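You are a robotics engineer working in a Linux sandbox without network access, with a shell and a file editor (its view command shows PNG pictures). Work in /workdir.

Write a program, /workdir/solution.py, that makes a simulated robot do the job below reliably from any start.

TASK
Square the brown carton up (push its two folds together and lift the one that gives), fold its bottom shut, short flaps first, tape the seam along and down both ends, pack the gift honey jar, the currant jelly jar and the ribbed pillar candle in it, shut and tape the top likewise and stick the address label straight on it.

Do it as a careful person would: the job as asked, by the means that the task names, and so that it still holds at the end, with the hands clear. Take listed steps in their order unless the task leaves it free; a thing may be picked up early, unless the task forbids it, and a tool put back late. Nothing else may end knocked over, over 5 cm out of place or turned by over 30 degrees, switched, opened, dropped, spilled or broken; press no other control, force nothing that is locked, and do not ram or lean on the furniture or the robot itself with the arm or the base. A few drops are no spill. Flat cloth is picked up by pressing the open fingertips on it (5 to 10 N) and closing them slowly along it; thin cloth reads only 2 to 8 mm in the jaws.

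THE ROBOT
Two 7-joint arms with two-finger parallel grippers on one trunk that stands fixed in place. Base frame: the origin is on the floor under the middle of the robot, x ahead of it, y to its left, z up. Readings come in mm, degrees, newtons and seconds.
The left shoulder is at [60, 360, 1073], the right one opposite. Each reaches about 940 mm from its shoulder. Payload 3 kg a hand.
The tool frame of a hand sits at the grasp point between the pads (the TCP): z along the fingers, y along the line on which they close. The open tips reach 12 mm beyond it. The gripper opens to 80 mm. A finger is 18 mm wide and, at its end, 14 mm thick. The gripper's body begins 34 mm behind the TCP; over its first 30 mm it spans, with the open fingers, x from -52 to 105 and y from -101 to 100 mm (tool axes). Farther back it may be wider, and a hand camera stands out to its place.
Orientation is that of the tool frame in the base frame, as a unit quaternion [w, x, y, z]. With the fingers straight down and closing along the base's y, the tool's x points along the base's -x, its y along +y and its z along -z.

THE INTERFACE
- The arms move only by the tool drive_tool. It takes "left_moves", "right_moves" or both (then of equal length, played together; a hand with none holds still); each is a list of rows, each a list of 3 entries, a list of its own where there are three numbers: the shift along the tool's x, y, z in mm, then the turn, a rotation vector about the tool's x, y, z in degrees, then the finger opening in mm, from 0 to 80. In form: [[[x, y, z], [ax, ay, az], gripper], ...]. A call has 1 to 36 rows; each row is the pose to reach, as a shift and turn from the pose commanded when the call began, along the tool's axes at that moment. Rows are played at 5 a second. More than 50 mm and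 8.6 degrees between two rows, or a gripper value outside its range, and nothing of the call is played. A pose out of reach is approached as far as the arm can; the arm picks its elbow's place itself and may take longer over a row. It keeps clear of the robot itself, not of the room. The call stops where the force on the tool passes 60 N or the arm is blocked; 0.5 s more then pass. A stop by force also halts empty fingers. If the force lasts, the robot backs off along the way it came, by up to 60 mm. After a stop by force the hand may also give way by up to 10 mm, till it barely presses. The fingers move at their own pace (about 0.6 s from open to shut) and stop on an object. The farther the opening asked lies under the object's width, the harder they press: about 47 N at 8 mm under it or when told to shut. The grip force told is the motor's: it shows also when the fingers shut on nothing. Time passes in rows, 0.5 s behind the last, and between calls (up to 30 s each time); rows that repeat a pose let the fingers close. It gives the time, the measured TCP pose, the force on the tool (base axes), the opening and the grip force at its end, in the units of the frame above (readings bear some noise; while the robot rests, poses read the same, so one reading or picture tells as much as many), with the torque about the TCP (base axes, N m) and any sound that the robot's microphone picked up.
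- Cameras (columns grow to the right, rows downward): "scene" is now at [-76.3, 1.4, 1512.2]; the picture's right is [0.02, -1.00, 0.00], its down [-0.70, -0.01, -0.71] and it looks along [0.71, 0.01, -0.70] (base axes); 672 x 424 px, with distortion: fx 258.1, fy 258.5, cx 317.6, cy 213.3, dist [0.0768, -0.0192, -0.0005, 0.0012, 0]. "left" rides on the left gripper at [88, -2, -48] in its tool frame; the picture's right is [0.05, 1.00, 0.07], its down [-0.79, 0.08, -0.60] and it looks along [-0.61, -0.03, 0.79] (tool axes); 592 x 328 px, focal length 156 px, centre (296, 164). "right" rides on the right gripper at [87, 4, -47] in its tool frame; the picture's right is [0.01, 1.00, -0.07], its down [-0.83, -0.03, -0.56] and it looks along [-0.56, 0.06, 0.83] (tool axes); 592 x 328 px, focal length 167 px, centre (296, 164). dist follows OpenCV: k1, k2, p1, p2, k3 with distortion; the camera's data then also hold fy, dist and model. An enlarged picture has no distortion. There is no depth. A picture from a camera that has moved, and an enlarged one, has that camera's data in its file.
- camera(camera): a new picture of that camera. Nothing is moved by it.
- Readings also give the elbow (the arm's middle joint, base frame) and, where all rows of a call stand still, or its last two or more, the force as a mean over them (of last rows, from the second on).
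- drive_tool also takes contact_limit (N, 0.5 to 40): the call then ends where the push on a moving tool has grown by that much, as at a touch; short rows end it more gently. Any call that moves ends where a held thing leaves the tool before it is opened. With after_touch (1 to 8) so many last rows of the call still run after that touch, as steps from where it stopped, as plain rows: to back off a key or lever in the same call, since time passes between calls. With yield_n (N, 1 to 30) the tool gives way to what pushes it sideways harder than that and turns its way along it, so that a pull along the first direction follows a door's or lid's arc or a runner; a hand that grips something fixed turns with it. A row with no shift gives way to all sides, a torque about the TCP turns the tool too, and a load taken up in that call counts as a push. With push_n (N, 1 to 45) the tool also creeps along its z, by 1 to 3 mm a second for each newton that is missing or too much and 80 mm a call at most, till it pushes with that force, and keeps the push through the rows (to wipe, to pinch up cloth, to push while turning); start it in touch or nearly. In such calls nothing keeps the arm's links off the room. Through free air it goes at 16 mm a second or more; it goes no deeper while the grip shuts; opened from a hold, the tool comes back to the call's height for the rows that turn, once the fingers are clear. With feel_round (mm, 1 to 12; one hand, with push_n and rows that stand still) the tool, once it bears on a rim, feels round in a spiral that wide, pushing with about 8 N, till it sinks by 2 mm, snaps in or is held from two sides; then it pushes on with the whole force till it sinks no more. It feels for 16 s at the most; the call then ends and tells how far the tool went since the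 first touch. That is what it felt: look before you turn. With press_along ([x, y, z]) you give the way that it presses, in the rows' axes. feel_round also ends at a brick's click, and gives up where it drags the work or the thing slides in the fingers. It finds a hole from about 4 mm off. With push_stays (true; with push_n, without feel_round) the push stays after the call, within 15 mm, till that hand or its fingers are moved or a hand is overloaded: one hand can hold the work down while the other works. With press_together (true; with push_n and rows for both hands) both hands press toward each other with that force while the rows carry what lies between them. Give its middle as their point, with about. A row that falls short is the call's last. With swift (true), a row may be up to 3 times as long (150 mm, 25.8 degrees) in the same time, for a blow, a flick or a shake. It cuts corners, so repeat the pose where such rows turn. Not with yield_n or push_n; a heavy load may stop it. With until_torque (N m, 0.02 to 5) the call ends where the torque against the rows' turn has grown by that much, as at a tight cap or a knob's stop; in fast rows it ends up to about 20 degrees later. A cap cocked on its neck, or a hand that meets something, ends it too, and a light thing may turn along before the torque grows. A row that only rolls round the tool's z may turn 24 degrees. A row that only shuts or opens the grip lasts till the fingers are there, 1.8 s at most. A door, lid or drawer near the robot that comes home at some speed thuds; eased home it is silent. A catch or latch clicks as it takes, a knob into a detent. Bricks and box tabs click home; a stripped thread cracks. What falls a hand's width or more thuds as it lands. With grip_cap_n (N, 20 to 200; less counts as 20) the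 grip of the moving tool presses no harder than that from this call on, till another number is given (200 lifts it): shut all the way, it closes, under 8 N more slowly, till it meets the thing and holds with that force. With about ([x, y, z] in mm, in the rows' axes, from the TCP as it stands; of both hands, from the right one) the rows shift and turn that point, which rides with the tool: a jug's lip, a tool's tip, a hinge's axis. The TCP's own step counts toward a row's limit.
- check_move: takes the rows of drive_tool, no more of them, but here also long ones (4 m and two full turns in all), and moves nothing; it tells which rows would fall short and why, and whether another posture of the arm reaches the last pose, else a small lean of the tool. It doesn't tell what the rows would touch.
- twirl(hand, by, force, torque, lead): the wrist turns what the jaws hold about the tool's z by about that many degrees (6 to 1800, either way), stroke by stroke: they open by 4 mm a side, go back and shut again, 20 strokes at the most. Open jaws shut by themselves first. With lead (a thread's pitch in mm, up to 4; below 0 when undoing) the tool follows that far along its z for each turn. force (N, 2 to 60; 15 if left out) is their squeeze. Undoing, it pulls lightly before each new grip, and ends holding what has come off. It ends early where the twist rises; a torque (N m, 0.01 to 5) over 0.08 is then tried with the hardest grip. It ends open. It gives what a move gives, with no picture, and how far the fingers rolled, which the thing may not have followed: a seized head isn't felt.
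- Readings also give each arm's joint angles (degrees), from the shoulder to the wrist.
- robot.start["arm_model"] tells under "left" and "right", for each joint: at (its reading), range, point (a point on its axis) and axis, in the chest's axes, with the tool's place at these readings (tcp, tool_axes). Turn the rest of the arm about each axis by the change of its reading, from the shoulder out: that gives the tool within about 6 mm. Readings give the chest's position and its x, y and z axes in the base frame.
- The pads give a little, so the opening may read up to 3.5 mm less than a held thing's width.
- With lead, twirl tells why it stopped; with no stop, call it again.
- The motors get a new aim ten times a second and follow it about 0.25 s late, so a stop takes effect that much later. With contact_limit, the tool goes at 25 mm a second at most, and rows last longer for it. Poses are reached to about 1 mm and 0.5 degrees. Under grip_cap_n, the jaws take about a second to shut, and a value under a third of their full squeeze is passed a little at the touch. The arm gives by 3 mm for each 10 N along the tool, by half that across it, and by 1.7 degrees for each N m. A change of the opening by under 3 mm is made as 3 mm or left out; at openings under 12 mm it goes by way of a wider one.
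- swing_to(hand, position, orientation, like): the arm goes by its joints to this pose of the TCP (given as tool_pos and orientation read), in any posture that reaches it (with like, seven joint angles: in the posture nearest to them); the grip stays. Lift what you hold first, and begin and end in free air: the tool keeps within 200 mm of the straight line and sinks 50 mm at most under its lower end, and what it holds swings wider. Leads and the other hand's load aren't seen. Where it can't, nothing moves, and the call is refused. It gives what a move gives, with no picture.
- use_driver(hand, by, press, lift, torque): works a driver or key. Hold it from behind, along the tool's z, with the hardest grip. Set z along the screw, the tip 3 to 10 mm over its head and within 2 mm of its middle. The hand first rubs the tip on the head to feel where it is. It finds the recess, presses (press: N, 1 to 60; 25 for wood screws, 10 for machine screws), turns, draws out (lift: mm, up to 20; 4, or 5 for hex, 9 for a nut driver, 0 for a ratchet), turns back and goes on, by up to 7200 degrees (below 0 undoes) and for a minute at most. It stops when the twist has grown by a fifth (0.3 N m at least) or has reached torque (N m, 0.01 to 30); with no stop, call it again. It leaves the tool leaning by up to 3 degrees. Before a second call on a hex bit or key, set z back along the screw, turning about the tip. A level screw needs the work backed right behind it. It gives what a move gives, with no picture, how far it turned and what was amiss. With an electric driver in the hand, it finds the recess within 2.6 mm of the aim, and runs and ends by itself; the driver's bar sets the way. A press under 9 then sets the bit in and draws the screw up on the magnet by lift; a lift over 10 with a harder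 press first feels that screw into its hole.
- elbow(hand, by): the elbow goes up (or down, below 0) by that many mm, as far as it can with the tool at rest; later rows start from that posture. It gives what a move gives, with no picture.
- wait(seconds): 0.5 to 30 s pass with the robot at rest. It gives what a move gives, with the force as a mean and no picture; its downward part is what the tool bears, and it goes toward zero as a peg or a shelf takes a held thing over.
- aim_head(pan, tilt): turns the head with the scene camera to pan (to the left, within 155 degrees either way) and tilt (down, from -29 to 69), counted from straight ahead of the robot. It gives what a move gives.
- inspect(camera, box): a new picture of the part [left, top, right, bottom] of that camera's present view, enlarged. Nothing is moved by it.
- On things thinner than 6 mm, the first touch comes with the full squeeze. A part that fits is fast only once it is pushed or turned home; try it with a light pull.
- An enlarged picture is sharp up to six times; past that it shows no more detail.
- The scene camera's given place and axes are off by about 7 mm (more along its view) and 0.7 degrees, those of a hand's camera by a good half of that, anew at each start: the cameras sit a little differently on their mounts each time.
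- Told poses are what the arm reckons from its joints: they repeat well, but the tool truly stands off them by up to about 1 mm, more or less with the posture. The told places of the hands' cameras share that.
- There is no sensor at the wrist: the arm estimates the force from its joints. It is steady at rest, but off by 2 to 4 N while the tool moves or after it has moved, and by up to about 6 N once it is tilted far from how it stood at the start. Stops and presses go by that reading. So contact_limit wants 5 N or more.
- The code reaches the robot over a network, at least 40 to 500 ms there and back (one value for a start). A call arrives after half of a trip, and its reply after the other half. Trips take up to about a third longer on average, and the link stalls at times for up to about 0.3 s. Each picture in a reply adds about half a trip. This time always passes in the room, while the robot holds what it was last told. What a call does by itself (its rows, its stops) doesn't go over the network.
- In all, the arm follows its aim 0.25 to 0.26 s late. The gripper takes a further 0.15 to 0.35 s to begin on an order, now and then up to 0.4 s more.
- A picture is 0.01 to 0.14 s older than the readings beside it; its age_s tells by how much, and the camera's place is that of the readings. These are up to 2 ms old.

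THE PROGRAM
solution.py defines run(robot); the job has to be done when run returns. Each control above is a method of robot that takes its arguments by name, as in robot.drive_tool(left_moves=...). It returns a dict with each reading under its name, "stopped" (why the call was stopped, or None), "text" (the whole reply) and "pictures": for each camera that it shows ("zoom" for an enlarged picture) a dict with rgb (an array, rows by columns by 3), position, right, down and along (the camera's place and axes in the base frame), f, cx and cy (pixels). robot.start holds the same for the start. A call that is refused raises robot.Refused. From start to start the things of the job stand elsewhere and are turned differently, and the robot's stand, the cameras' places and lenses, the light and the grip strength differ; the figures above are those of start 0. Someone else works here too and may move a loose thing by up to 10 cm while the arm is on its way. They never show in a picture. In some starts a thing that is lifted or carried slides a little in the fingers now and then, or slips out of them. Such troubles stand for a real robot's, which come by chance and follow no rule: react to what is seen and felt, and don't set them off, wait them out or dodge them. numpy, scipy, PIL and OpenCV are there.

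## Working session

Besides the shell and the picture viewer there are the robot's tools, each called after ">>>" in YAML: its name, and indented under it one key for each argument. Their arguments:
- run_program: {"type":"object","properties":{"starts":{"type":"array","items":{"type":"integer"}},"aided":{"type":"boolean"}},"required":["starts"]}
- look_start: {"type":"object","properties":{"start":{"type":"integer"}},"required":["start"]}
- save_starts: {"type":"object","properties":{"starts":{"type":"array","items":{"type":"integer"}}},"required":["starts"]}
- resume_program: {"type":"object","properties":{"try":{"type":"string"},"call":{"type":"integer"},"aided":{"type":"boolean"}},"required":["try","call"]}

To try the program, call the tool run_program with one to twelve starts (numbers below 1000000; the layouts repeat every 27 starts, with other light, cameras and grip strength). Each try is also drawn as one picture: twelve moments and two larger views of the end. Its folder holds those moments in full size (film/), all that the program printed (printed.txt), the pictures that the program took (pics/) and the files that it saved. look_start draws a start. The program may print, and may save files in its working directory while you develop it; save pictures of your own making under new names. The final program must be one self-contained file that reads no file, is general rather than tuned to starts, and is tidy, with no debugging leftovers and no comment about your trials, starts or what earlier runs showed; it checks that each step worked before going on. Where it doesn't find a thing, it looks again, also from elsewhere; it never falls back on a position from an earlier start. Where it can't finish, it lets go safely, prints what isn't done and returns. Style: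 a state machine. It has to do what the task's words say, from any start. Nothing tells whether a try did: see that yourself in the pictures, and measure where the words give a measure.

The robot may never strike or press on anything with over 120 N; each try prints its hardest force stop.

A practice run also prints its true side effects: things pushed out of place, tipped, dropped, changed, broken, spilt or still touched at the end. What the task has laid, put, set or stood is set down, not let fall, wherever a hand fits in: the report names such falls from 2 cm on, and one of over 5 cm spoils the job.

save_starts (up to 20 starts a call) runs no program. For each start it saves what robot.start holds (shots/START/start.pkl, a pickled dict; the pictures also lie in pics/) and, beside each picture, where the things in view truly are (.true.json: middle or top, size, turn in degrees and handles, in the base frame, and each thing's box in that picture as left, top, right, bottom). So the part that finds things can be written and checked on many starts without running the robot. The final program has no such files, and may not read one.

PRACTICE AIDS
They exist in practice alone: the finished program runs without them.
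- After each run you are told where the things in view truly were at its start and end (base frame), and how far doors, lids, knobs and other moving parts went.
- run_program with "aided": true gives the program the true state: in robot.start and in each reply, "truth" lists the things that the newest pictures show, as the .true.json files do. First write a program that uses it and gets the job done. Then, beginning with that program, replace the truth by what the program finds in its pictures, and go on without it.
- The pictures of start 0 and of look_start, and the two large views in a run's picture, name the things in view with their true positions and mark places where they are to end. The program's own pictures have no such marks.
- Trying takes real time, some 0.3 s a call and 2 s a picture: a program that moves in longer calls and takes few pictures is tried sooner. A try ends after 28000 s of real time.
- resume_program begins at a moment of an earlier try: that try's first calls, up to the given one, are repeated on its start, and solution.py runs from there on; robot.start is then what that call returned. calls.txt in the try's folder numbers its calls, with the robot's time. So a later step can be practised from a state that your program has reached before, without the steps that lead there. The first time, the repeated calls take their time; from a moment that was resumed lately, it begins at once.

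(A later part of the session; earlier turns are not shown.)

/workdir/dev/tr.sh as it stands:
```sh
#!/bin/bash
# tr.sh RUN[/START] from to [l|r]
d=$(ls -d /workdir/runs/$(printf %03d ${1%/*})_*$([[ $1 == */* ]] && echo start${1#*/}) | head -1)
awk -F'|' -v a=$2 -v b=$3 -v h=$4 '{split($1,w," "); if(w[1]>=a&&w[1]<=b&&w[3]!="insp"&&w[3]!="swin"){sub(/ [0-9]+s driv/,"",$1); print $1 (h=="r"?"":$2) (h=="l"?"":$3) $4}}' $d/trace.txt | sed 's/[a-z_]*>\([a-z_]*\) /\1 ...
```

```bash
cd /workdir/dev && cat src/50_scripts.py src/55_tape.py
```

```text
# ---------------------------------------------------------------- the hands on the carton
# A script is a dict of named parts; a part is a list of (left pose, right pose), None holding still.

def lanes(script):
    """The paths of the two hands through a whole script, side by side."""
    pairs = [pair for part in script.values() for pair in part]
    paths = {}
    for hand, poses in zip(HANDS, zip(*pairs)):
        last = next((pose for pose in poses if pose), None)
        if last:
            paths[hand] = [last := pose or last for pose in poses]
    return paths


def lefts(poses):
    return [(pose, None) for pose in poses]


def rights(poses):
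    return [(None, pose) for pose in poses]


def only(hand, poses):
    return lefts(poses) if hand == "left" else rights(poses)


def pusher(point, out, lean, side, gap=80.0, pitch=0.0):
    """An open hand outside a flap, its inner finger on a point.

    The hand leans outward by lean and is turned about out by pitch; side picks where its camera is.
    """
    R = turn(out, pitch) @ axes(leaning(out, lean), y=out * side)
    corner = FINGER_HALF_WIDTH * min(1.0, abs(pitch) / 10) * -np.sign(R[2, 0])
    return Pose.touching(point, R, (corner, -side * (gap / 2 + FINGER_THICKNESS), FINGER_END), gap)


def square_script(flat, lying):
    """The left finger stops the left fold; the right hand takes the right fold, lifts it and leans it over.

    Of flat and lying, c is the middle of the wall that rests on the table.
    """
    def stop(box, ahead, tilt):
        point = box.at(ahead - 110, 0, 18 * sin(tilt))
        return Pose.touching(point, axes(leaning(-box.u, tilt), x=-box.u), (-FINGER_HALF_WIDTH, 0, FINGER_END), 40)

    def hook(box, along, height, tilt):
        return Pose.touching(box.at(along, 0, height), axes(leaning(box.u, tilt), y=-box.u), (0, -40, FINGER_END), 80)

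    def opening(angle):
        share = np.interp(angle, [30, 100], [0, 1])
        box = Box(flat.c + (lying.c - flat.c) * share, flat.yaw + (lying.yaw - flat.yaw) * share)
        squeeze = np.interp(angle, [10, 40], [5.5, 1.5])
        height = np.interp(angle, [2, 30, 60, 90], [3.9, 1, -1, -4]) + 160 * sin(angle)
        return (stop(box, squeeze - max(0, 5 - 81 * cos(angle) / sin(angle)), np.interp(angle, [30, 70], [8, 33])),
                hook(box, 110 + 160 * cos(angle) - squeeze, height, np.interp(angle, [30, 70], [9, 5.7])))

    def over(angle, height):
        return hook(lying, 108.5 + 160 * cos(min(angle, 128)), 160 * sin(angle) - 1 + height, 5.7)

    last = opening(108)[0]
    over_folds = [(stop(flat, -15, 8).up(lift), hook(flat, 282, 9.5 + lift, 9)) for lift in (110, 25, 0.2)]
    return {"approach": over_folds[:2],
            "land": over_folds[2:],
            "squeeze": [(stop(flat, 4, 8), hook(flat, 265, 9.5, 9))],
            "give": [opening(angle) for angle in (5, 10, 15, 20, 30)],
            "open": [opening(angle) for angle in (40, 50, 60, 70, 80, 90, 100, 108)],
            "clear": lefts([last.by(10 * Z - 30 * lying.u), last.by(200 * Z - 100 * lying.u)]),
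            "lean": rights([over(angle, -4) for angle in (113, 120, 127, 133)]),
            "crease": rights([over(141, -4)]),
            "leave": rights([over(angle, 0) for angle in (130, 120, 110, 100, 90)] + [over(90, 30), over(90, 80)])}


def stand_script(lying, upright, slant):
    """The right hand pinches the upper bottom flap of the lying tube and stands the tube up by it."""
    edge = lying.at(163 * cos(lying.corner), 0, 2 + 163 * sin(lying.corner)) - lying.v * 130
    grasp = Pose(edge + lying.v * 12, axes(heading(lying.yaw + 90 + slant), y=Z), 0)
    end = upright.at(26, 81.5, 120)

    def raised(share):
        angle = 90 * share
        p = grasp.p + (end - grasp.p) * share
        p[2] = lying.c[2] + 248 * sin(angle) + 165 * cos(angle) + np.interp(share, [0, 0.2, 1], [10, 45, 30])
        return Pose(p, turn(Z, (upright.yaw - lying.yaw) * share) @ turn(lying.u, -angle) @ grasp.R, 0)

    back, down = -grasp.R[:, 2], replace(raised(1), p=end)
    return {"approach": rights([grasp.by(back * 70 + Z * 60).jaws(44), grasp.by(back * 45).jaws(44)]),
            "reach": rights([grasp.jaws(44)]),
            "raise": rights([raised(share) for share in np.linspace(0, 1, 13)[1:]]),
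            "set down": rights([down]),
            "leave": rights([down.up(60).jaws(30)])}


def spread_script(found, box, for_packing):
    """Bends the right long flap out, so that a hand fits in; for packing also the left and the near one.

    The left hand pinches its flap, draws the carton from where it is found to box, and holds it for the right hand.
    Then the right hand holds it for the left.
    """
    def pinch(box):
        return Pose(box.on_flap(LEFT, 0, 70, CARD / 2, -45), axes(-Z, x=-box.u), 0)

    def right(angle):
        return Pose.touching(box.on_flap(RIGHT, angle, 62, 0, 45), axes(-Z, x=-box.v),
                             (FINGER_HALF_WIDTH, 0, FINGER_END), 0)

    def left(angle):
        return Pose.touching(box.on_flap(LEFT, angle, 60, 0, -45), axes(-Z, x=-box.u), (0, -22, FINGER_END), 44)

    def near(angle):
        return Pose.touching(box.on_flap(NEAR, angle, 66, 0, 62), axes(-Z, x=-box.u),
                             (FINGER_HALF_WIDTH, 0, FINGER_END), 0)

    script = {"approach": [(pinch(found).up(55).jaws(44), right(10).by(Z * 60 - box.v * 110))],
              "straddle": lefts([pinch(found).jaws(44)]),
              "draw": lefts([pinch(found).up(4), pinch(box).up(4), pinch(box).up(-2)]),
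              "enter": rights([right(10).up(45), right(10)]),
              "bend right": rights([right(-angle) for angle in range(0, 121, 15)]),
              "off right": rights([right(-90), right(-60), right(-40)])}
    if not for_packing:
        return {**script, "leave": [(pinch(box).up(60).jaws(44), right(-40).up(80))]}
    anchor = Pose.touching(box.at(30, -HALF_WIDTH, LONG_HINGE[1] + 1), axes(leaning(-box.v, 28), x=-box.v),
                           (FINGER_HALF_WIDTH, 0, FINGER_END), 60)
    return {**script,
            "anchor": rights([anchor.up(25), anchor.up(-3)]),
            "bend left": lefts([left(-angle) for angle in np.linspace(0, 100, 8)]),
            "off left": lefts([left(-80), left(-55), left(-35), left(-35).up(65), near(26).up(45), near(26)]),
            "bend near": lefts([near(angle) for angle in (0, -20, -42)]),
            "leave": lefts([near(-15), near(10)]) + [(near(10).up(70), anchor.by(Z * 110 - box.v * 40))]}


def short_flaps_script(found, box, first, flared, furthest):
    """Creases the short flaps inward: the left hand the near one, the right hand the far one.

    While the hand named first does so, the other one pinches its own flap, which it has drawn to its place in box.
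    Then the first holds the carton down by the edge of its wall.
    """
    second = "right" if first == "left" else "left"
    side = {"left": NEAR, "right": FAR}

    def pinch(box):
        right = -heading(box.yaw + box.corner)
        return Pose(box.on_flap(side[second], 0, 70, CARD / 2, -12), axes(leaning(right, 32 * side[second][0]), x=right), 0)

    def sheared(share):
        corner = found.corner + (90 - found.corner) * share
        yaw, held = box.yaw + 90 - corner, side[second][0] * SHORT_HINGE[0]
        return Box(box.at(held) - heading(yaw) * held, yaw, corner)

    def push(hand, angle, reach, gap=80, lean=12):
        shape = sheared(min(1, angle / 45) if hand == first else 1)
        point, out = shape.on_flap(side[hand], angle, reach, aside=-12), shape.out(side[hand])
        return pusher(point, out, lean, 1, gap) if hand == "left" else pusher(point, out, 0, -1, gap, 8)

    def behind(hand):
        return push(hand, 0, 62, 0, 0).by(box.out(side[hand]) * (50 if flared and hand == "left" else 18))

    def crease(hand):
        return only(hand, [push(hand, 0, 62, 0, 0), push(hand, 15, 60, 20, 4), push(hand, 30, 58, 50)] + [
            push(hand, angle, reach) for angle, reach in ((45, 55), (60, 52), (75, 48), (90, 48), (furthest, 48))])

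    def off(hand):
        return [push(hand, 80, 48), push(hand, 60, 48), push(hand, 40, 50)]

    def pair(of_first, of_second):
        return (of_first, of_second) if first == "left" else (of_second, of_first)

    anchor = push(first, 90, 10, lean=4)
    return {"approach": [pair(behind(first).by(Z * 70 + box.out(side[first]) * 15), pinch(found).up(55).jaws(44))],
            "straddle": only(second, [pinch(found).jaws(44)]),
            "draw": only(second, [pinch(found).up(4), pinch(box).up(4), pinch(box).up(-2)]),
            "behind first": only(first, [behind(first)]),
            "crease first": crease(first),
            "anchor": only(first, off(first) + [anchor.up(30), anchor.up(-3)]),
            "behind second": only(second, [pinch(box).up(40).jaws(16), behind(second).up(45), behind(second)]),
            "crease second": crease(second),
            "leave": only(second, off(second)) + [pair(anchor.up(120), off(second)[-1].up(80))]}


def long_flaps_script(box, flaps, sides, pitch):
    """Folds the long flaps over the short ones, which the right hand keeps down, since creases spring back.

    One hand or the other holds the carton all the time; the left ends holding both long flaps.
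    """
    def scooping(wall, side, aside, pitch, spread):
        """The flap lies between the jaws of a leaning hand, whose outer finger lifts it and folds it over."""
        out = box.out(wall)
        R = turn(out, pitch) @ axes(leaning(out, 33), y=out * side)

        def pose(angle, reach, gap, corner=0.0):
            spot = (-FINGER_HALF_WIDTH * np.sign(round(R[2, 0], 3)), side * (gap / 2 + corner), FINGER_END)
            return Pose.touching(box.on_flap(wall, angle, reach, aside=aside), R, spot, gap)

        lifting = [pose(angle, FLAP, 80).by(R[:, 2] * 28) for angle in np.linspace(spread - 5, -33, 4) if spread < -28]
        poses = lifting + [pose(-15, 56, 70), pose(0, 58, 60), pose(20, 58, 44), pose(40, 55, 40), pose(57, 54, 40),
                           pose(72, 40, 30, FINGER_THICKNESS), pose(90, 40, 0, FINGER_THICKNESS)]
        first = poses[0].by(out * (32 if lifting else 6))
        return [first.up(70), first], poses + [poses[-1].up(-5)]

    def fork(angle, gap, lift=0.0):
        point = box.on_flap(LEFT, angle, 62, aside=-85) - box.v * gap / 2
        return Pose.touching(point, axes(leaning(-box.u, 8), x=-box.u), (0, 0, FINGER_END), gap).up(lift + 1.2)

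    behind_left, left = scooping(LEFT, sides[0], -55, -pitch, flaps[2])
    behind_right, right = scooping(RIGHT, sides[1], 60, 0, flaps[3])
    keeper = Pose(box.at(0, -73.5, LONG_HINGE[1] + FINGER_END), axes(-Z, x=-box.v), 80)
    return {
        "approach": [(behind_left[0], keeper.up(110)), (behind_left[1], keeper.up(60))],
        "keep": rights([keeper.up(-2)]),
        "fold left": lefts(left),
        "behind right": rights([keeper.by(Z * 45 - box.v * 45)] + behind_right),
        "fold right": rights(right),
        "release": lefts([left[-1].by(Z * 70 + box.v * 40), fork(12, 60, 50)]),
        "fork": lefts([fork(12, 60), fork(30, 60), fork(45, 50), fork(60, 36), fork(75, 36), fork(90, 36),
                       fork(90, 36, -6)]),
        "leave": rights([right[-1].by(Z * 80 - box.v * 40), right[-1].by(Z * 150 - box.v * 130)])}


def flip_script(box, goal, dips, kind):
    """The right hand pinches the near end of a long flap that the carton stands on, and rolls the carton over.

    Its inner finger has to push the short flap beside it inward, so the left hand holds the carton down.
    """
    def facing(share):
        u, dip = heading(box.yaw + (goal.yaw - box.yaw) * share), np.interp(share, [0, 1], dips)
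        return axes(u * cos(dip) - Z * sin(dip), x=Z) @ turn(Z, -180 * share)

    along, across, table = 8 - HALF_LENGTH, HALF_WIDTH - CARD / 2, box.c[2] - ON_FLAPS
    grasp = Pose(box.at(along, across, 42 - ON_FLAPS), facing(0), 0)
    end = Pose(goal.at(along, -across, ON_FLAPS - 42), facing(1), 0)
    corners = np.array([box.at(a * HALF_LENGTH, b * HALF_WIDTH, up) - grasp.p
                        for a in (-1, 1) for b in (-1, 1) for up in (-ON_FLAPS, LID)]) @ grasp.R

    def rolled(share):
        around = corners @ facing(share).T
        p = box.c + (goal.c - box.c) * share - around.mean(0)
        p[2] = table + max(25 - around[:, 2].min(), np.interp(share, [0, 0.3], [65, 150]))
        return Pose(p, facing(share), 0)

    brace = brace_pose(box, kind)
    beside = brace.up(130).by(box.v * 200 - box.u * 60)
    return {"approach": [(beside, grasp.by(Z * 100 - box.u * 50 - box.v * 130).jaws(24)), (None, grasp.by(-box.u * 32).jaws(24)),
                         *lefts([brace.up(40), brace.up(6)])],
            "brace": lefts([brace.up(-3)]),
            "reach": rights([grasp.jaws(24)]),
            "clear": lefts([brace.up(40), beside]),
            "roll": rights([rolled(share) for share in np.linspace(0, 1, 13)]),
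            "set down": rights([end.up(25), end]),
            "leave": rights([end.by(-goal.u * 36).jaws(24), end.by(Z * 150 - goal.u * 40).jaws(24)])}


def carry_script(hand, start, end, lift):
    """A hand takes a thing from above at start, and carries it to end, lift over the table."""
    return {"approach": only(hand, [start.by(-start.R[:, 2] * 40 + Z * 80).jaws(80), start.up(60).jaws(80)]),
            "reach": only(hand, [start.up(30).jaws(66), start.jaws(66)]),
            "lift": only(hand, [start.up(15)]),
            "carry": only(hand, [start.up(lift), end.up(start.p[2] + lift - end.p[2])]),
            "lower": only(hand, [end.up(14)]),
            "leave": only(hand, [end.up(40).jaws(62)])}


def nudged(flat, wall, offset, travel):
    """Where the flat carton ends when its far (LEFT) or right (FAR) edge is pushed, offset from the middle."""
    angle = math.degrees(travel * offset / 110 ** 2)
    middle = flat.at(80) - turn(Z, angle / 2) @ Box(flat.c, flat.yaw).out(wall) * travel
    return Box(middle - heading(flat.yaw + angle) * 80, flat.yaw + angle, flat.corner)


def flat_edge(flat, wall, offset):
    out = Box(flat.c, flat.yaw).out(wall)
    return flat.at(80, 0, 2) + out * (191 if wall[0] else 132) + np.cross(Z, out) * offset


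def nudge_script(flat, wall, offset, travel):
    """The open right hand leans over the flat carton and draws it along by an edge."""
    def fingers(travel, gap=0.0):
        box = replace(nudged(flat, wall, offset, travel), corner=90)
        out = box.out(wall)
        point = flat_edge(box, wall, offset) + out * gap
        return Pose.touching(point, axes(leaning(-out, 15 if wall[0] else 28), x=out), (-FINGER_HALF_WIDTH, 0, FINGER_END), 80)

    return {"approach": rights([fingers(0, 16).by(Z * 110 - X * 30), fingers(0, 16).up(16)]),
            "push": rights([fingers(0, 16)] + [fingers(travel * share, 3) for share in np.linspace(0, 1, 6)]),
            "leave": rights([fingers(travel, 8).up(15), fingers(travel, 0).up(110)])}


def showing_script(aside):
    """Both hands show their open fingers to the head camera, near to it and far from it."""
    def showing(*place):
        away = heading(azimuth(place))
        return Pose(vec(*place) + Y * aside, axes(leaning(away, 15), x=-away), 80)

    return {"show": [(showing(450, 160, 1130), showing(450, -260, 1130)), (showing(650, 120, 890), showing(650, -400, 890))]}


# ---------------------------------------------------------------- the tape gun
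# Its axes: x from the handle to the roller, y toward the roll, z up as it lies.

ROLLER = vec(139, -54, 0)
ROLLER_RADIUS = 12.0
GUN_GRASP = vec(-42, -18, 0)
GUN_TO_TOOL = np.diag([-1.0, 1.0, -1.0])
GUN_BALLS = np.array([[*GUN_TO_TOOL @ (vec(x, y, 0) - GUN_GRASP), radius]
                      for x, y, radius in ((-135, -18, 22), (-95, -18, 22), (37, 8, 58), (105, -35, 35))])
GUN_HALF_THICKNESS = 28.0
TAPE_DOWN = 43.0
AT_WALL = HALF_LENGTH + ROLLER_RADIUS
UP_WALL, OVER_LID, DOWN_WALL = 0.0, 6.0, 55.0


def gun_pose(roller, travel, pitch, wind=0.0, slid=0.0):
    """The right hand that holds the gun's roller at a point, its handle pitched ahead from upright.

    The wrist is rolled on by wind; slid is how far the handle has come out of the jaws.
    """
    x = -Z * cos(pitch) - travel * sin(pitch)
    y = -travel * cos(pitch) + Z * sin(pitch)
    gun = np.column_stack([x, y, np.cross(x, y)])
    return Pose(roller + gun @ (GUN_GRASP - ROLLER - X * slid), gun @ GUN_TO_TOOL @ turn(Z, wind), 0)


def brace_pose(box, kind):
    """The left hand pressing on the far long flap, clear of the gun's way."""
    point = box.at(-20, 56, LID)
    if kind == 0:
        return Pose.touching(point, axes(leaning(box.v, 28), x=box.v), (FINGER_HALF_WIDTH, 0, FINGER_END), 50)
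    return pusher(point, box.v, 30, kind, 40)


def tape_script(box, grasp, fork, kind):
    """The gun is taken at grasp, run from the far end wall over the lid to the near one, and laid back.

    In a weak grip it sags as it is lifted; pressing its side against the carton's trues it up again.
    """
    def gun(along, up, pitch=OVER_LID, across=0.0, wind=0.0):
        return gun_pose(box.at(along, across, LID + up), -box.u, pitch, wind)

    brace, lifted, beside = brace_pose(box, kind), grasp.up(150), -HALF_WIDTH - GUN_HALF_THICKNESS
    aside = gun(50, 60, across=-230)
    return {"approach": [(fork, lifted.jaws(64)), (None, grasp.up(45).jaws(64))],
            "reach": rights([grasp.jaws(64)]),
            "lift": rights([grasp.up(40), lifted]),
            "bring": rights([aside, gun(40, -58, across=-220)]),
            "true up": rights([gun(40, -58, across=beside + 2)]),
            "rise": rights([gun(40, -58, across=beside - 10), gun(50, 40, across=beside - 10)]),
            "start": rights([gun(AT_WALL + 20, -TAPE_DOWN, UP_WALL, wind=30), gun(AT_WALL, 30, UP_WALL), gun(70, 12)]),
            "change": lefts([fork.up(45), fork.up(60).by(box.v * 90), brace.up(45), brace]),
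            "finish": rights([gun(0, 12), gun(-AT_WALL, 20), gun(-AT_WALL - 8, 0, DOWN_WALL),
                              gun(-AT_WALL, -TAPE_DOWN, DOWN_WALL, wind=-30), gun(-AT_WALL - 25, -TAPE_DOWN, 30)]),
            "back": rights([gun(-AT_WALL - 25, 60, 30), gun(-60, 70, 20, -130), aside, lifted]),
            "lay": rights([grasp.up(15)])}


class TapeRun:
    """One pass of the gun's roller up the far end wall, along the seam and down the near end wall.

    Places are those of the roller's axle: along u from the carton's middle, and up from its lid.
    """
    LID_PUSH, WALL_PUSH, HOLD = 11.0, 6.0, 27.0

    def __init__(self, bot, box):
        self.bot, self.box = bot, box
        self.slid = self.wind = self.along = self.tare = 0.0
        self.sink = 2.0

    def go(self, *places, across=0.0, step=10):
        """Takes the roller through places (along, up, pitch)."""
        poses = [gun_pose(self.box.at(along, across, LID + up), -self.box.u, pitch, self.wind, self.slid)
                 for along, up, pitch in places]
        self.bot.go("right", *poses, step=step, angle=5, hold=2)

    def land(self, along, across=0.0):
        """Feels for the lid, which tells how far the gun has slid out of the jaws."""
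        self.along = along
        self.go((along, 40, OVER_LID), across=across, step=20)
        self.tare, height = self.bot.force("right")[2], self.bot.pose("right").p[2]
        require(self.bot.touch("right", -Z * 60), "the gun's roller does not find the lid")
        self.slid += 40 - ROLLER_RADIUS - (height - self.bot.pose("right").p[2])
        self.bot.bear("left", self.HOLD)

    def lean(self, side, up, pitch):
        """Presses the roller on the far (1) or near (-1) end wall by rolling the wrist.

        That prises the jaws apart, the weaker they are the more, so it goes by the torque felt.
        """
        bot, place = self.bot, (side * AT_WALL, up, pitch)
        self.go((side * (AT_WALL + 8), up, pitch))
        tare, width = bot.torque("right"), bot.gap("right")
        wanted = self.WALL_PUSH * (bot.aim["right"].p[2] - self.box.c[2] - LID - up) / 1000
        self.wind = side * 2.2 * wanted
        while True:
            self.go(place)
            missing = wanted - side * (tare - bot.torque("right")) @ self.box.v
            prised = bot.gap("right") > width + 1
            if missing < 0.15 or abs(self.wind) > 30:
                return
            require(prised or abs(self.wind) < 9, "the gun's roller does not find the end wall")
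            self.wind += side * (7 if prised else max(1, 2 * missing))

    def ease(self, along, up, pitch):
        """Takes the push off an end wall, and the roller a little away from it."""
        self.wind = 0.0
        self.go((along, up, pitch), (along + math.copysign(8, along), up, pitch))

    def climb(self):
        self.go((self.along, 40, OVER_LID), across=-60)
        self.go((AT_WALL + 15, 40, UP_WALL), (AT_WALL + 15, -TAPE_DOWN, UP_WALL), step=25)
        self.lean(1, -TAPE_DOWN, UP_WALL)
        self.go((AT_WALL, 0, UP_WALL), step=6)
        self.ease(AT_WALL, 0, UP_WALL)
        self.go((AT_WALL + 5, 30, UP_WALL))

    def roll_to(self, end):
        for self.along in (self.along, *np.linspace(self.along, end, math.ceil((self.along - end) / 35) + 1)):
            self.go((self.along, ROLLER_RADIUS - self.sink, OVER_LID))
            self.sink += np.clip(0.18 * (self.LID_PUSH + self.tare - self.bot.force("right")[2]), -3, 3)

    def descend(self):
        self.go((-HALF_LENGTH - 2, ROLLER_RADIUS - self.sink, OVER_LID), (-AT_WALL - 4, 18, OVER_LID),
                (-AT_WALL - 8, 10, DOWN_WALL))
        self.lean(-1, -4, DOWN_WALL)
        self.go((-AT_WALL, -TAPE_DOWN, DOWN_WALL), step=6)

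    def cut(self):
        """Tips the handle up till the blade is heard to part the tape."""
        for pitch in range(45, 24, -4):
            self.go((-AT_WALL, -TAPE_DOWN, pitch))
            if "snap" in self.bot.now["text"]:
                break
        self.ease(-AT_WALL - 5, -TAPE_DOWN, pitch)
```

```bash
cd /workdir/dev && cat src/57_label.py src/58_room.py harness.py aid.py b.py; ls ../runs/083_start0/pics | tail -8
```

```text
# ---------------------------------------------------------------- the label
# Its place is given as a Box: its middle, and the way from its free end to the end that rests on the feeder.

OVERHANG, PINCHED = 28.5, 15.0


def label_place(box):
    return Box(box.at(-5, 38, LID), box.yaw)


def shove_script(box, travel):
    """The open left hand pushes the shut carton to the right by its left wall."""
    def fingers(travel):
        return Pose.touching(box.at(0, HALF_WIDTH - travel, LID - 28), axes(-Z, x=box.v), (-FINGER_HALF_WIDTH, 0, FINGER_END), 80)

    return {"approach": lefts([fingers(-12).up(60)]),
            "push": lefts([fingers(-12), fingers(travel)]),
            "leave": lefts([fingers(travel - 10), fingers(travel - 10).up(70)])}


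def label_script(label, place):
    """The left hand, pointing down and ahead, peels the label off its feeder and brings it down on its place."""
    def pinch(label):
        R = axes(label.u * cos(40) - Z * sin(40), x=label.v)
        return Pose.touching(label.at(OVERHANG - LABEL_HALF_LENGTH), R, (0, 0, FINGER_END + OVERHANG - PINCHED), 0)

    take, lay = pinch(label).up(5), pinch(place)
    laid = lay.by(place.u * 3 + Z * 17)
    return {"approach": lefts([take.by(Z * 80 - label.u * 45).jaws(50), take.by(-label.u * 40).jaws(50)]),
            "reach": lefts([take.jaws(50)]),
            "peel": lefts([take.by(Z * 50 + label.u * 16), take.by(Z * 120 + label.u * 16)]),
            "carry": lefts([lay.by(place.u * 34 + Z * 100)]),
            "lay": lefts([lay.by(place.u * ahead + Z * up) for ahead, up in ((34, 70), (18, 52), (7, 32))] + [laid]),
            "let go": lefts([laid.by(-place.u * 35).jaws(10)]),
            "leave": lefts([laid.by(Z * 30 - place.u * 80 + place.v * 90).jaws(10), laid.by(Z * 100 - place.u * 90 + place.v * 220).jaws(10)])}


def dab_script(place, lean):
    """The right hand presses the label on, place by place, from its far end to the near one."""
    def finger(along):
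        R = axes(leaning(place.u, lean), x=place.u)
        return Pose.touching(place.at(along), R, (FINGER_HALF_WIDTH, 0, FINGER_END), 24)

    return {"approach": rights([finger(44).by(Z * 90 + place.u * 30), finger(44).up(12)]),
            "dabs": rights([finger(along) for along in (44, 14, -14, -44)])}


# ---------------------------------------------------------------- room on the table

SHOULDERS = {"left": vec(60, 360), "right": vec(60, -360)}
HANDIEST, WORK_YAW, LYING_YAW = vec(660, -150), -26.0, -63.0
NUDGES = list(product((LEFT, FAR), (0, 30, -30, 60, -60), (30, 60, 90, 120)))


def stretch(hand, point):
    return norm(point[:2] - SHOULDERS[hand])


def hand_balls(script):
    """Balls that cover the hands all through a script."""
    balls = []
    for pose in filter(None, (pose for part in script.values() for pair in part for pose in pair)):
        hand = np.vstack([HAND_BALLS, [[0, side * (pose.gap / 2 + 7), 2, 10] for side in (-1, 1)]])
        balls.append(np.c_[pose.p + hand[:, :3] @ pose.R.T, hand[:, 3]])
    return np.vstack(balls)


def card_balls(*shapes):
    return np.pad(edge_marks(np.vstack(shapes))[0][::5], ((0, 0), (0, 1)))


def room(balls, posts):
    """How far balls stay from each of some upright posts (x, y, top, radius)."""
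    beside = np.linalg.norm(balls[:, None, :2] - posts[:, :2], axis=2) - posts[:, 3]
    above = balls[:, None, 2] - posts[:, 2]
    return (np.where(above > 0, np.hypot(np.maximum(beside, 0), above), beside) - balls[:, 3:]).min(0)


def goods_posts(places):
    return np.array([[*place + Z * 70, 27] for place in places]).reshape(-1, 4)


@dataclass
class Opening:
    """How the flat carton is to be opened: the nudge due first, where it is to lie, and the room that all this takes."""
    nudge: dict | None
    lying: Box
    balls: np.ndarray


class Layout:
    """Finds room for the work between the table's edge, the label's feeder and the tape gun."""

    def __init__(self, edge, label, gun):
        self.edge = edge
        feeder = [[*label.at(along, across), 22] for along in (-14, 26, 66) for across in (-40, 0, 40)]
        feeder += [[*label.at(-38, across), 20] for across in (-20, 20)]
        parts = ((37, 8, 56), (105, -35, 25), (139, -54, 14), (-40, -18, 18), (-90, -18, 16), (-140, -18, 16))
        self.fixtures = np.array(feeder + [[*gun.at(along, across, 54), radius] for along, across, radius in parts])
        self.spot, self.work_balls = self._work_spot()

    def inside(self, point):
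        return (point - self.edge.c) @ self.edge.u

    def _work_spot(self):
        """Where the carton is to stand, and balls for all that comes low over the table there."""
        high, low = (Box(vec(*HANDIEST, self.edge.c[2] + up), WORK_YAW) for up in (ON_FLAPS, ON_BOTTOM))
        shut = card_balls(slabs(low, [90] * 4, [90] * 4))
        work = np.vstack([shut, card_balls(slabs(low, (-42, 0, -100, -120), [90] * 4)), [*low.at(170, 0, 20), 35],
                          hand_balls(flip_script(high, low, (16, 0), 0)), hand_balls(spread_script(low, low, True)),
                          hand_balls(long_flaps_script(low, (0, 0, -55, -70), (1, 1), 0))])

        def cost(shift):
            moved = vec(*shift, 0, 0)
            c = low.c + moved[:3]
            faults = (4 - room(work + moved, self.fixtures).min(), 22 - room(shut + moved, self.fixtures).min(),
                      stretch("left", c) - 822, stretch("right", c) - 665, (122 - self.inside(c)) / 2)
            return norm(moved * (1.5, 1, 0, 0)) + 5 * np.maximum(faults, 0).sum()

        shift = vec(*min(product(range(-30, 51, 10), range(-110, 41, 10)), key=cost), 0, 0)
        return low.at(up=-ON_BOTTOM) + shift[:3], work + shift

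    def _lying_places(self, flat):
        """Places where the carton may come to lie as it is opened, each with its cost."""
        if stretch("left", flat.at(-110)) < 785 and stretch("right", flat.at(282)) < 810:
            for shift in product((0, 35, -35, -70), (0, 40, -40, -80)):
                c = flat.c + vec(*shift, 0)
                if c[0] > 590 and c[1] > -300 and stretch("right", c) < 675 and self.inside(c) > 90:
                    yield norm(shift) / 70 + ((flat.yaw - LYING_YAW) / 35) ** 2, Box(c, LYING_YAW)

    def openings(self, flat):
        """The ways to open the flat carton that keep clear of the fixtures, the easiest first."""
        ways, front = [], [(0, [], flat)]
        for _ in range(3):
            ways += [(cost + more, nudges, end, lying) for cost, nudges, end in front for more, lying in self._lying_places(end)]
            front = [(cost + 1 + nudge[2] / 200 + abs(nudge[1]) / 200, nudges + [(start, *nudge)], end)
                     for cost, nudges, start in front if len(nudges) < 2 for nudge in NUDGES
                     if self.inside((end := nudged(start, *nudge)).at(80)) > 85 and self._can_nudge(start, *nudge[:2])]
        least = np.minimum(room(card_balls(lying_slabs(flat)), self.fixtures) - 6, 8)
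        for _, nudges, end, lying in sorted(ways, key=lambda way: way[0]):
            shapes = [start for start, *_ in nudges[1:]] + [end, lying, replace(lying, corner=141)]
            cards = card_balls(*map(lying_slabs, shapes))
            if (room(cards, self.fixtures) > least).all():
                scripts = [nudge_script(*nudge) for nudge in nudges] + [square_script(end, lying)]
                hands = np.vstack([hand_balls(script) for script in scripts])
                if room(hands, self.fixtures).min() > 6:
                    yield Opening(scripts[0] if nudges else None, lying, np.vstack([cards, hands]))

    def _can_nudge(self, flat, wall, offset):
        point = flat_edge(flat, wall, offset)
        return stretch("right", point) < 890 and room(np.array([[*point, 20]]), self.fixtures).min() > 0


# ================= development harness =================
import pickle, base64, traceback, sys, os
np.set_printoptions(suppress=True, precision=0, linewidth=200)
_log=open('log.txt','w'); _tr=open('trace.txt','w'); import re
def log(*a):
    _log.write(' '.join(str(x) for x in a)+'\n'); _log.flush()
def print(t): tb=traceback.extract_tb(sys.exc_info()[2]); log(t[11:90],[x.line[:45] for x in tb if x.name==D.state][:1])
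class D: n=0; verbose=False; truth={}; state=''
def fmt(v,k=0): return ','.join(f'{x:.{k}f}' for x in v)
_call=Bot.call
def call(s,name,**k):
    o=_call(s,name,**k); D.n+=1
    st=[x for x in traceback.extract_stack() if x.name not in('_play','move','go','both','shift','call','step','run','<module>','look','g')]
    _tr.write(f"{D.n} {o.get('clock',0):.0f}s {name[:4]} "+'>'.join(x.name for x in st if x.filename==st[-1].filename)[-32:]+' '+''.join(re.findall(r'\["([a-z ]+)"\]',' '.join(x.line or '' for x in st[-3:]))[-1:])+' |'+' |'.join(f" {h[0]}{'*' if h+'_moves' in k or k.get('hand')==h else ''} {fmt(o[h+'_tool_pos'])} F{fmt(o[h+'_force'])} T{fmt(o[h+'_torque'],1)} g{o[h+'_finger_gap']:.1f}/{o[h+'_grasp_force']:.0f}" for h in HANDS if h+'_force' in o).replace('-0,','0,').replace('-0 ','0 ').replace('-0.0','0').replace('0.0','0')+' | '+' '.join(l[:90] for l in o.get('text','').split('\n') if l.startswith(('heard','the ')))+(' TOUCH' if 'as much' in (o.get('stopped') or '') else ' STOP' if o.get('stopped') else '')+'\n'); _tr.flush()
    if 'truth' in o:
        t=o['truth']; t=t.get('things',t) if isinstance(t,dict) else t
        if name in('camera','inspect','aim_head'): D.truth={x['name']:x for x in t}
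    extra=[l[:90] for l in o.get('text','').split('\n') if l.startswith(('heard','the ')) and (D.verbose or l!='heard: rip')]
    if o.get('stopped') and (D.verbose or 'as much as' not in o['stopped']): extra.append('TOUCH' if 'as much as' in o['stopped'] else 'STOP '+o['stopped'][10:85])
    if name=='drive_tool' and (D.verbose or extra):
        f=sys._getframe(1)
        if not extra and 'bear' in [x.name for x in traceback.extract_stack(limit=8)]: return o
        while f.f_code.co_name in('_play','move','go','both','shift','jaws','touch','call'): f=f.f_back
        if extra or f.f_code.co_name not in('swing','park'): log(f' [{D.n}] {f.f_code.co_name}:{f.f_lineno-getattr(f.f_code,"co_firstlineno")}',*[f"{h[0]} {fmt(o[h+'_tool_pos'])} F{fmt(o[h+'_force'])} g{o[h+'_finger_gap']:.0f}" for h in HANDS if h+'_moves' in k or D.verbose==2],*extra)
    elif extra: log(f' [{D.n}]',name,*extra)
    return o
Bot.call=call
_plan=Bot.plan
def plan(s,*a,**k):
    p=_plan(s,*a,**k)
    if p.margin<4 or D.verbose: log(f'   plan {p.choice}/{len(a[0])} margin {p.margin:.0f}')
    return p
Bot.plan=plan
def carton(tag=''):
    T=D.truth; out=[]
    for k,t in T.items():
        if 'now' in t and (abs(t['now'])>1.5 and 'back wall' not in k and 'right wall' not in k): out.append(k[13:].replace(' bottom flap','B').replace(' top flap','T').replace(' wall','W')+f"={t['now']:.0f}")
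    c=T.get('brown carton'); i=T.get('brown carton inside')
    log('   ',tag,' '.join(sorted(out)),(fmt(c['centre']),c['yaw'],c['tilt']) if c else '', (fmt(i['top']),i['yaw']) if i else '')
def peek(bot,pt=None,half=250,cam='scene'):
    o=bot.call('camera',camera=cam)
    if pt is not None:
        P=o['pictures'][cam]; q=np.array([P['right'],P['down'],P['along']])@(pt-P['position']); H,W=P['rgb'].shape[:2]
        u=P['cx']+P['f']*q[0]/q[2]; v=P['cy']+P['f']*q[1]/q[2]; w=P['f']*half/q[2]; h=w*H/W; T=D.truth
        bot.call('inspect',camera=cam,box=[int(x) for x in(max(0,u-w),max(0,v-h),min(W,u+w),min(H,v+h))]); D.truth={**D.truth,**T}
def corner_truth():
    T=D.truth; return T['brown carton left wall']['now'] if 'brown carton left wall' in T else T['brown carton right wall']['now'] if 'brown carton right wall' in T else 88
def run(robot):
    if SAVED:
        job,D.n,state=load(robot); state=START or state
    else: job=Job(robot); state='prepare'
    try:
        while state not in('end',STOP_AT):
            save(job,state); D.verbose=VERBOSE.get(state,0); D.state=state
            log(f'={state}@{D.n}')
            state=job.step(state) if hasattr(job,'step') else getattr(job,state)()
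        save(job,state); log(f'== {state} @{D.n} t={job.bot.now["clock"]:.0f}')
    except Exception:
        e=sys.exc_info(); log('EXC',repr(e[1]),[f'{x.name}:{x.lineno}' for x in traceback.extract_tb(e[2])][1:],[l for l in job.bot.now.get('text','').split('\n') if not l.startswith(('left_','right_','clock','chest','head'))]); log(job.bot.joints('left'),job.bot.joints('right'))
    peek(job.bot,getattr(job,'box',Box(vec(670,-170,850),0)).c,330); carton('end')
import io
class Pk(pickle.Pickler):
    def persistent_id(s,o):
        if o is s.robot: return 'robot'
        if isinstance(o,Good): return {CANDLE:'CANDLE',HONEY:'HONEY',JELLY:'JELLY'}[o]
        if isinstance(o,type) and globals().get(o.__name__) is o and o.__module__==Job.__module__: return o.__name__
class Up(pickle.Unpickler):
    def persistent_load(s,k): return s.robot if k=='robot' else globals()[k]
def save(job,state):
    now=job.bot.now; job.bot.now={k:v for k,v in now.items() if k not in('pictures','truth','text')}
    with open(f'st_{D.n:04d}_{state}.pkl','wb') as f:
        p=Pk(f); p.robot=job.bot.robot; p.dump((job,D.n,state))
    job.bot.now=now
def load(robot):
    all=[]
    for b in SAVED:
        u=Up(io.BytesIO(base64.b64decode(b))); u.robot=robot; all.append(u.load())
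    return min(all,key=lambda j:abs(j[0].bot.now['clock']-robot.start['clock'])+sum(norm(vec(*j[0].bot.now[k])-robot.start[k]) for k in('left_tool_pos','right_tool_pos','chest position')))
def true_upright(guess,flaps,bottom):
    T=D.truth; th=corner_truth()
    if 'brown carton inside' in T: c=T['brown carton inside']; p=vec(*c['top'])
    else: c=T['brown carton']; p=min((vec(*c['centre'])+k*81.5*heading(c['yaw']+90) for k in(1,-1)),key=lambda q:norm(q-guess.c))
    p=p+heading(c['yaw'])*163*cos(th)/2; p[2]=guess.c[2]
    names=[f'brown carton {w} {"bottom" if bottom else "top"} flap' for w in(('left','right','back','front') if bottom else('left','right','front','back'))]
    return Box(p,guess.yaw+wrap(c['yaw']-guess.yaw,180),th if bottom else 180-th),vec(*[T[n]['now'] if n in T else np.nan for n in names]),T['brown carton']['tilt']
def cmp(name,s,a,r):
    T=D.truth
    if name=='lying_carton':
        c=T['brown carton inside']; t=Box(Box(vec(*c['top']),c['yaw']).at(0,42,-83),c['yaw'],corner_truth())
        return f'{fmt(t.c[:2])},{t.yaw:.0f},{t.corner:.0f}'+(f' e {fmt(r.c-t.c)},{r.yaw-t.yaw:.0f},{r.corner-t.corner:.0f}' if r else ''),None
    if name=='upright_carton':
        t,f,tilt=true_upright(a[0],a[1],a[0].c[2]>s.table+100); bad=not r or norm(r[0].c-t.c)>7 or abs(r[0].yaw-t.yaw)>3 or np.nanmax(np.r_[0,abs(r[1]-f)])>12
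        return f'{fmt(t.c[:2])},{t.yaw:.0f},{t.corner:.0f} [{fmt(f)}]'+(f' tilt {tilt}' if 3<abs(tilt)<177 else '')+(f' e {fmt((r[0].c-t.c)[:2])},{r[0].yaw-t.yaw:.0f},{r[0].corner-t.corner:.0f} [{fmt(np.where(np.isnan(f),r[1],r[1]-f))}]' if r else ''),bad and not 10<abs(tilt)<170 and (t,np.where(np.isnan(f),a[1],f))
    if name[:4]=='good':
        t=next(t for k,t in T.items() if a[1].name in k); p=vec(*t['centre'][:2],a[2][2])
        return f'{a[1].name[:3]} '+(f'e {fmt((r-p)[:2])}' if r is not None else str(t['centre'])+str(t['tilt'])),None
    t=T['address label' if name=='label' else 'red tape gun']
    return f'e {fmt((r.c-t["centre"])[:2])},{wrap(r.yaw-t["yaw"],90):.0f}',None
_fit=fit_slabs
def fit_slabs(*a):
    r=_fit(*a); D.fit=r[1]; return r
_look=Eyes.look
def look(s,*a,**k):
    v=_look(s,*a,**k); D.views.append(v); return v
Eyes.look=look; D.views=[]; D.fit=0
def packv(v): return dict(v.picture,rgb=cv2.imencode('.png',v.picture['rgb'])[1],axes=v.axes,eye=v.eye)
def plain(x): return ('V',packv(x)) if isinstance(x,View) else ('B',x.c,x.yaw,x.corner) if isinstance(x,Box) else ('G',x.name) if isinstance(x,Good) else x
def watch(name):
    f=getattr(Eyes,name)
    def g(s,*a,**k):
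        D.views=[]; r=err=sub=None; D.fit=0
        try: r=f(s,*a,**k)
        except Trouble as e: err=e
        try: txt,sub=cmp(name,s,a,r)
        except Exception as e: b=r[0] if isinstance(r,tuple) else r; txt=f'? {fmt(b.c[:2])},{b.yaw:.0f},{b.corner:.0f}' if isinstance(b,Box) else '?'; txt+=f' [{fmt(r[1])}]' if isinstance(r,tuple) else ''
        small=' e ' in ' '+txt and name!='upright_carton' and max(abs(float(x)) for x in txt.split('e ')[-1].split(',')[:4])<(9 if name=='good_below' else 5) and not (name[0:2]=='ly' and r.corner>9)
        if not small and not (name=='gun' and r): log(f'   {name[:4]} {txt}'+(f' fit {D.fit:.2f}' if D.fit else '')+(' FAIL' if err else '')+(f' BAD@{D.n}' if sub else ''))
        pickle.dump(dict(name=name,args=[plain(x) for x in a],views=[packv(v) for v in D.views],table=s.table,balls=s.arm_balls(),truth=D.truth),open(f'see_{D.n:04d}_{name}_{a[1].name[:3] if name[:4]=="good" else ""}.pkl','wb'))
        if err: raise err
        return r
    setattr(Eyes,name,g)
for _n in('lying_carton','upright_carton','label','gun','good','good_below'): watch(_n)
_cal=Eyes.calibrate
def calibrate(s,cam,si):
    r=_cal(s,cam,si); log('   cal',cam,r,len(si),fmt(s.mounts[cam],1)); return r
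Eyes.calibrate=calibrate
#!/usr/bin/env python3
"""b.py [-r run state] [-s stop] [-v st1,st2(=2)] [-n (no aid)] : build the dev solution.py"""
import sys,glob,base64,os,py_compile
a=sys.argv[1:]; saved=[]; first=''; stop=''; verb={}; aid=True
while a:
    if a[0]=='-r':
        rn,_,sn=a[1].partition('/'); d=glob.glob('/workdir/runs/%03d_*%s'%(int(rn),sn and 'start'+sn))[0]; f=sorted(glob.glob(f'{d}/st_*{a[2]}.pkl' if not a[2].isdigit() else f'{d}/st_{int(a[2]):04d}_*.pkl'))[-1]
        saved.append(base64.b64encode(open(f,'rb').read()).decode()); print('resume',os.path.basename(d),'call',int(os.path.basename(f).split('_')[1])); a=a[3:]
    elif a[0]=='-s': stop=a[1]; a=a[2:]
    elif a[0]=='-v': verb={x.split('=')[0]:int((x+'=1').split('=')[1]) for x in a[1].split(',')}; a=a[2:]
    elif a[0]=='-f': first=a[1]; a=a[2:]
    elif a[0]=='-n': aid=False; a=a[1:]
src=''.join(open(f).read() for f in sorted(glob.glob('/workdir/dev/src/*.py')))+open('/workdir/dev/harness.py').read()
if aid: src+=open('/workdir/dev/aid.py').read()
if os.path.exists('/workdir/dev/x.py'): src+=open('/workdir/dev/x.py').read()
open('/workdir/solution.py','w').write(src+f'SAVED={saved!r}; STOP_AT={stop!r}; START={first!r}; VERBOSE={verb!r}\n'); py_compile.compile('/workdir/solution.py',doraise=True)
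from lint import lint
print(lint(open('/workdir/solution.py').read()) or 'ok')
187_right.json
187_right.png
188_left.json
188_left.png
195_scene.json
195_scene.png
196_zoom.json
196_zoom.png
```

```bash
cd /workdir/dev && ls ../runs/083_start0/pics | tail -24 | grep png | tr '\n' ' '; cat ../runs/083_start0/log.txt | cut -c1-200; cat mont.py
```

```text
168_scene.png 172_scene.png 176_scene.png 180_scene.png 182_scene.png 184_scene.png 185_scene.png 186_zoom.png 187_right.png 188_left.png 195_scene.png 196_zoom.png =fold_short@123
    136 frontB=-69 frontT=2 leftW=86 rightB=42 ('648,-215,872', -21.0, 90) ('677,-139,914', -21.0)
    140 backB=-2 frontB=-69 frontT=2 leftW=86 rightB=54 ('648,-216,872', -21.0, 90) ('677,-139,914', -21.0)
    144 backB=-4 frontB=-69 frontT=2 leftW=86 rightB=62 ('648,-215,872', -21.0, 90) ('677,-138,914', -21.0)
    148 backB=-6 frontB=-69 frontT=2 leftW=86 rightB=70 ('649,-214,872', -21.0, 90) ('678,-138,914', -21.0)
    150 backB=-7 frontB=-69 leftW=86 rightB=71 ('649,-214,872', -21.0, 90) ('678,-138,914', -21.0)
    152 backB=-8 frontB=-69 leftW=86 rightB=73 ('649,-214,872', -21.0, 90) ('678,-137,914', -21.0)
fold_short: jam ['bot.gently(script["crease first"], 30)']
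== end @161 t=290
    end  ('650,-212,872', -23.0, 90) ('681,-136,914', -23.0)
#!/usr/bin/env python3
"""mont.py [-c cols] [-w width] files/ids... -> /tmp/m.png (ids are picture numbers in the latest run)"""
import sys,glob,os
from PIL import Image,ImageDraw
a=sys.argv[1:]; cols=2; w=672; run=sorted(glob.glob('/workdir/runs/*'),key=lambda s:int(os.path.basename(s).split('_')[0]))[-1]; out='/tmp/m.png'
while a and a[0].startswith('-'):
    if a[0]=='-c': cols=int(a[1])
    if a[0]=='-w': w=int(a[1])
    if a[0]=='-o': out=a[1]
    if a[0]=='-r': run=glob.glob('/workdir/runs/%03d_*'%int(a[1]))[0]
    a=a[2:]
fs=[]
allp=sorted(glob.glob(run+'/pics/*.png'),key=lambda s:int(os.path.basename(s).split('_')[0]))
for x in a:
    if x=='all': fs+=[f for f in allp if not os.path.basename(f).startswith('000')]
    elif x.startswith('last'): fs+=allp[-int(x[4:]):]
    elif x.isdigit(): fs+=sorted(glob.glob(run+'/pics/%03d_*.png'%int(x)))
    elif os.path.exists(x): fs.append(x)
    else: fs+=sorted(glob.glob(run+'/'+x))
ims=[]
for f in fs:
    im=Image.open(f).convert('RGB'); im=im.resize((w,int(im.height*w/im.width)),Image.LANCZOS)
    d=ImageDraw.Draw(im); t=os.path.basename(f)[:-4]; d.rectangle([0,0,6*len(t)+4,11],fill='black'); d.text((2,0),t,fill='yellow'); ims.append(im)
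rows=[ims[i:i+cols] for i in range(0,len(ims),cols)]
M=Image.new('RGB',(w*min(cols,len(ims)),sum(max(i.height for i in r) for r in rows))); y=0
for r in rows:
    for k,i in enumerate(r): M.paste(i,(k*w,y))
    y+=max(i.height for i in r)
M.save(out); print(run,M.size,[os.path.basename(f) for f in fs])
```

View /workdir/runs/083_start0/pics/186_zoom.png

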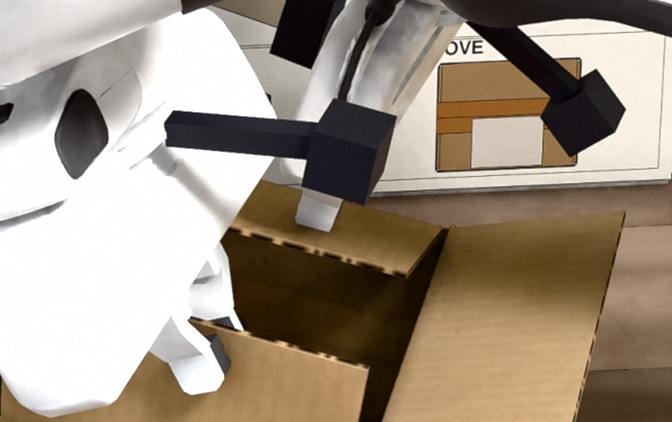

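```bash
cd /workdir/dev && ./tr.sh 83 124 153 | cut -c1-170 | grep -v came; grep -h uprig ../runs/074_start0/log.txt | head -5; grep -h upri ../runs/074_start0/log.txt | head -5
```

```text
126 fold_short approach l* 576,-117,1040 F1,-1,0 T0.2,0.2,-0.2 g43.4/0 r* 829,-207,1061 F0,1,0 T-0.2,-0.3,-0.1 g0/20 
127 fold_short>gently straddle l* 577,-117,986 F0,0,1 T0.2,0.1,0 g43.4/0 r 829,-207,1061 F0,1,0 T-0.2,-0.2,-0.1 g0/19 
128 jaws l* 576,-117,986 F0,0,3 T0.1,0.1,0 g3.4/24 r 829,-207,1061 F1,1,0 T-0.2,-0.2,0 g0/20 
129 fold_short draw l* 574,-111,986 F-2,0,6 T0.5,0.2,0.2 g3.4/24 r 829,-207,1062 F1,2,0 T-0.3,-0.2,-0.1 g0/20 
130 bear l* 574,-111,986 F-2,1,12 T0.5,0.2,0.2 g3.4/24 r 829,-207,1062 F1,2,0 T-0.3,-0.2,-0.1 g0/20 
131 fold_short behind first l 574,-111,986 F-2,0,12 T0.5,0.2,0.2 g3.4/24 r* 816,-200,991 F0,2,-1 T-0.3,-0.3,0.1 g0/20 
132 gently crease first l 575,-111,986 F-2,1,12 T0.5,0.2,0.2 g3.4/25 r* 791,-205,982 F3,1,3 T-0.1,-0.3,0 g49.8/0 
133 gently crease first l 574,-111,985 F-5,2,12 T0.6,0.4,0.1 g3.6/25 r* 792,-208,979 F5,-1,2 T0,-0.3,0 g79.2/0 
134 gently crease first l 575,-111,986 F-3,1,12 T0.4,0.3,0.1 g3.6/24 r* 792,-211,975 F4,0,1 T-0.1,-0.1,0.1 g79.4/0 
135 gently crease first l 575,-112,986 F-2,0,12 T0.3,0.2,0.2 g3.4/25 r* 792,-212,973 F2,3,4 T-0.1,0,-0.1 g79.8/0 
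137 gently crease first l 574,-112,986 F-2,0,12 T0.3,0.2,0.2 g3.4/23 r* 789,-210,970 F1,4,6 T-0.1,-0.1,-0.1 g79.8/0 
138 gently crease first l 574,-112,986 F-2,0,11 T0.3,0.3,0.2 g3.4/24 r* 787,-209,966 F0,3,6 T-0.2,0.1,0 g80/0 
139 gently crease first l 574,-112,986 F-3,0,12 T0.3,0.2,0.2 g3.4/24 r* 785,-208,963 F0,5,7 T-0.3,0,0 g80/1 
141 gently crease first l 575,-111,986 F-3,0,11 T0.3,0.3,0.2 g3.4/24 r* 784,-207,960 F-2,4,9 T-0.1,0.1,-0.1 g80/1 
142 gently crease first l 575,-111,986 F-2,0,11 T0.3,0.3,0.2 g3.4/24 r* 782,-207,956 F-2,3,10 T-0.1,0.4,-0.1 g80/2 
143 gently crease first l 575,-111,986 F-2,0,11 T0.3,0.3,0.2 g3.4/24 r* 782,-206,953 F-2,4,13 T0.1,0.6,0 g80/0 
145 gently crease first l 575,-111,986 F-2,1,11 T0.3,0.3,0.2 g3.4/24 r* 781,-206,949 F-1,3,14 T0.1,0.7,0 g80/1 
146 gently crease first l 575,-111,986 F-2,1,11 T0.3,0.3,0.2 g3.4/24 r* 780,-206,947 F-1,1,17 T0.1,0.8,0 g80/0 
147 gently crease first l 575,-111,986 F-2,1,11 T0.3,0.3,0.2 g3.4/24 r* 780,-205,945 F-1,1,21 T0.3,0.9,0.1 g80/0 
149 gently crease first l 575,-111,986 F-2,1,11 T0.2,0.3,0.2 g3.4/24 r* 780,-205,943 F-3,1,28 T0.4,1.1,0.1 g80/1 
151 gently crease first l 575,-110,986 F-1,2,10 T0.3,0.2,0.2 g3.4/24 r* 780,-204,941 F-6,1,36 T0.6,1.5,0 g80/0 
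   upri 687,-144,-26,88 [nan,nan,nan,nan] tilt 90 e 9,-4,0,-7 [-0,0,0,0] fit 0.52
   upri 678,-137,-18,88 [nan,nan,nan,nan] tilt 90 e 9,-4,1,-4 [-1,1,0,-72] fit 0.54
```

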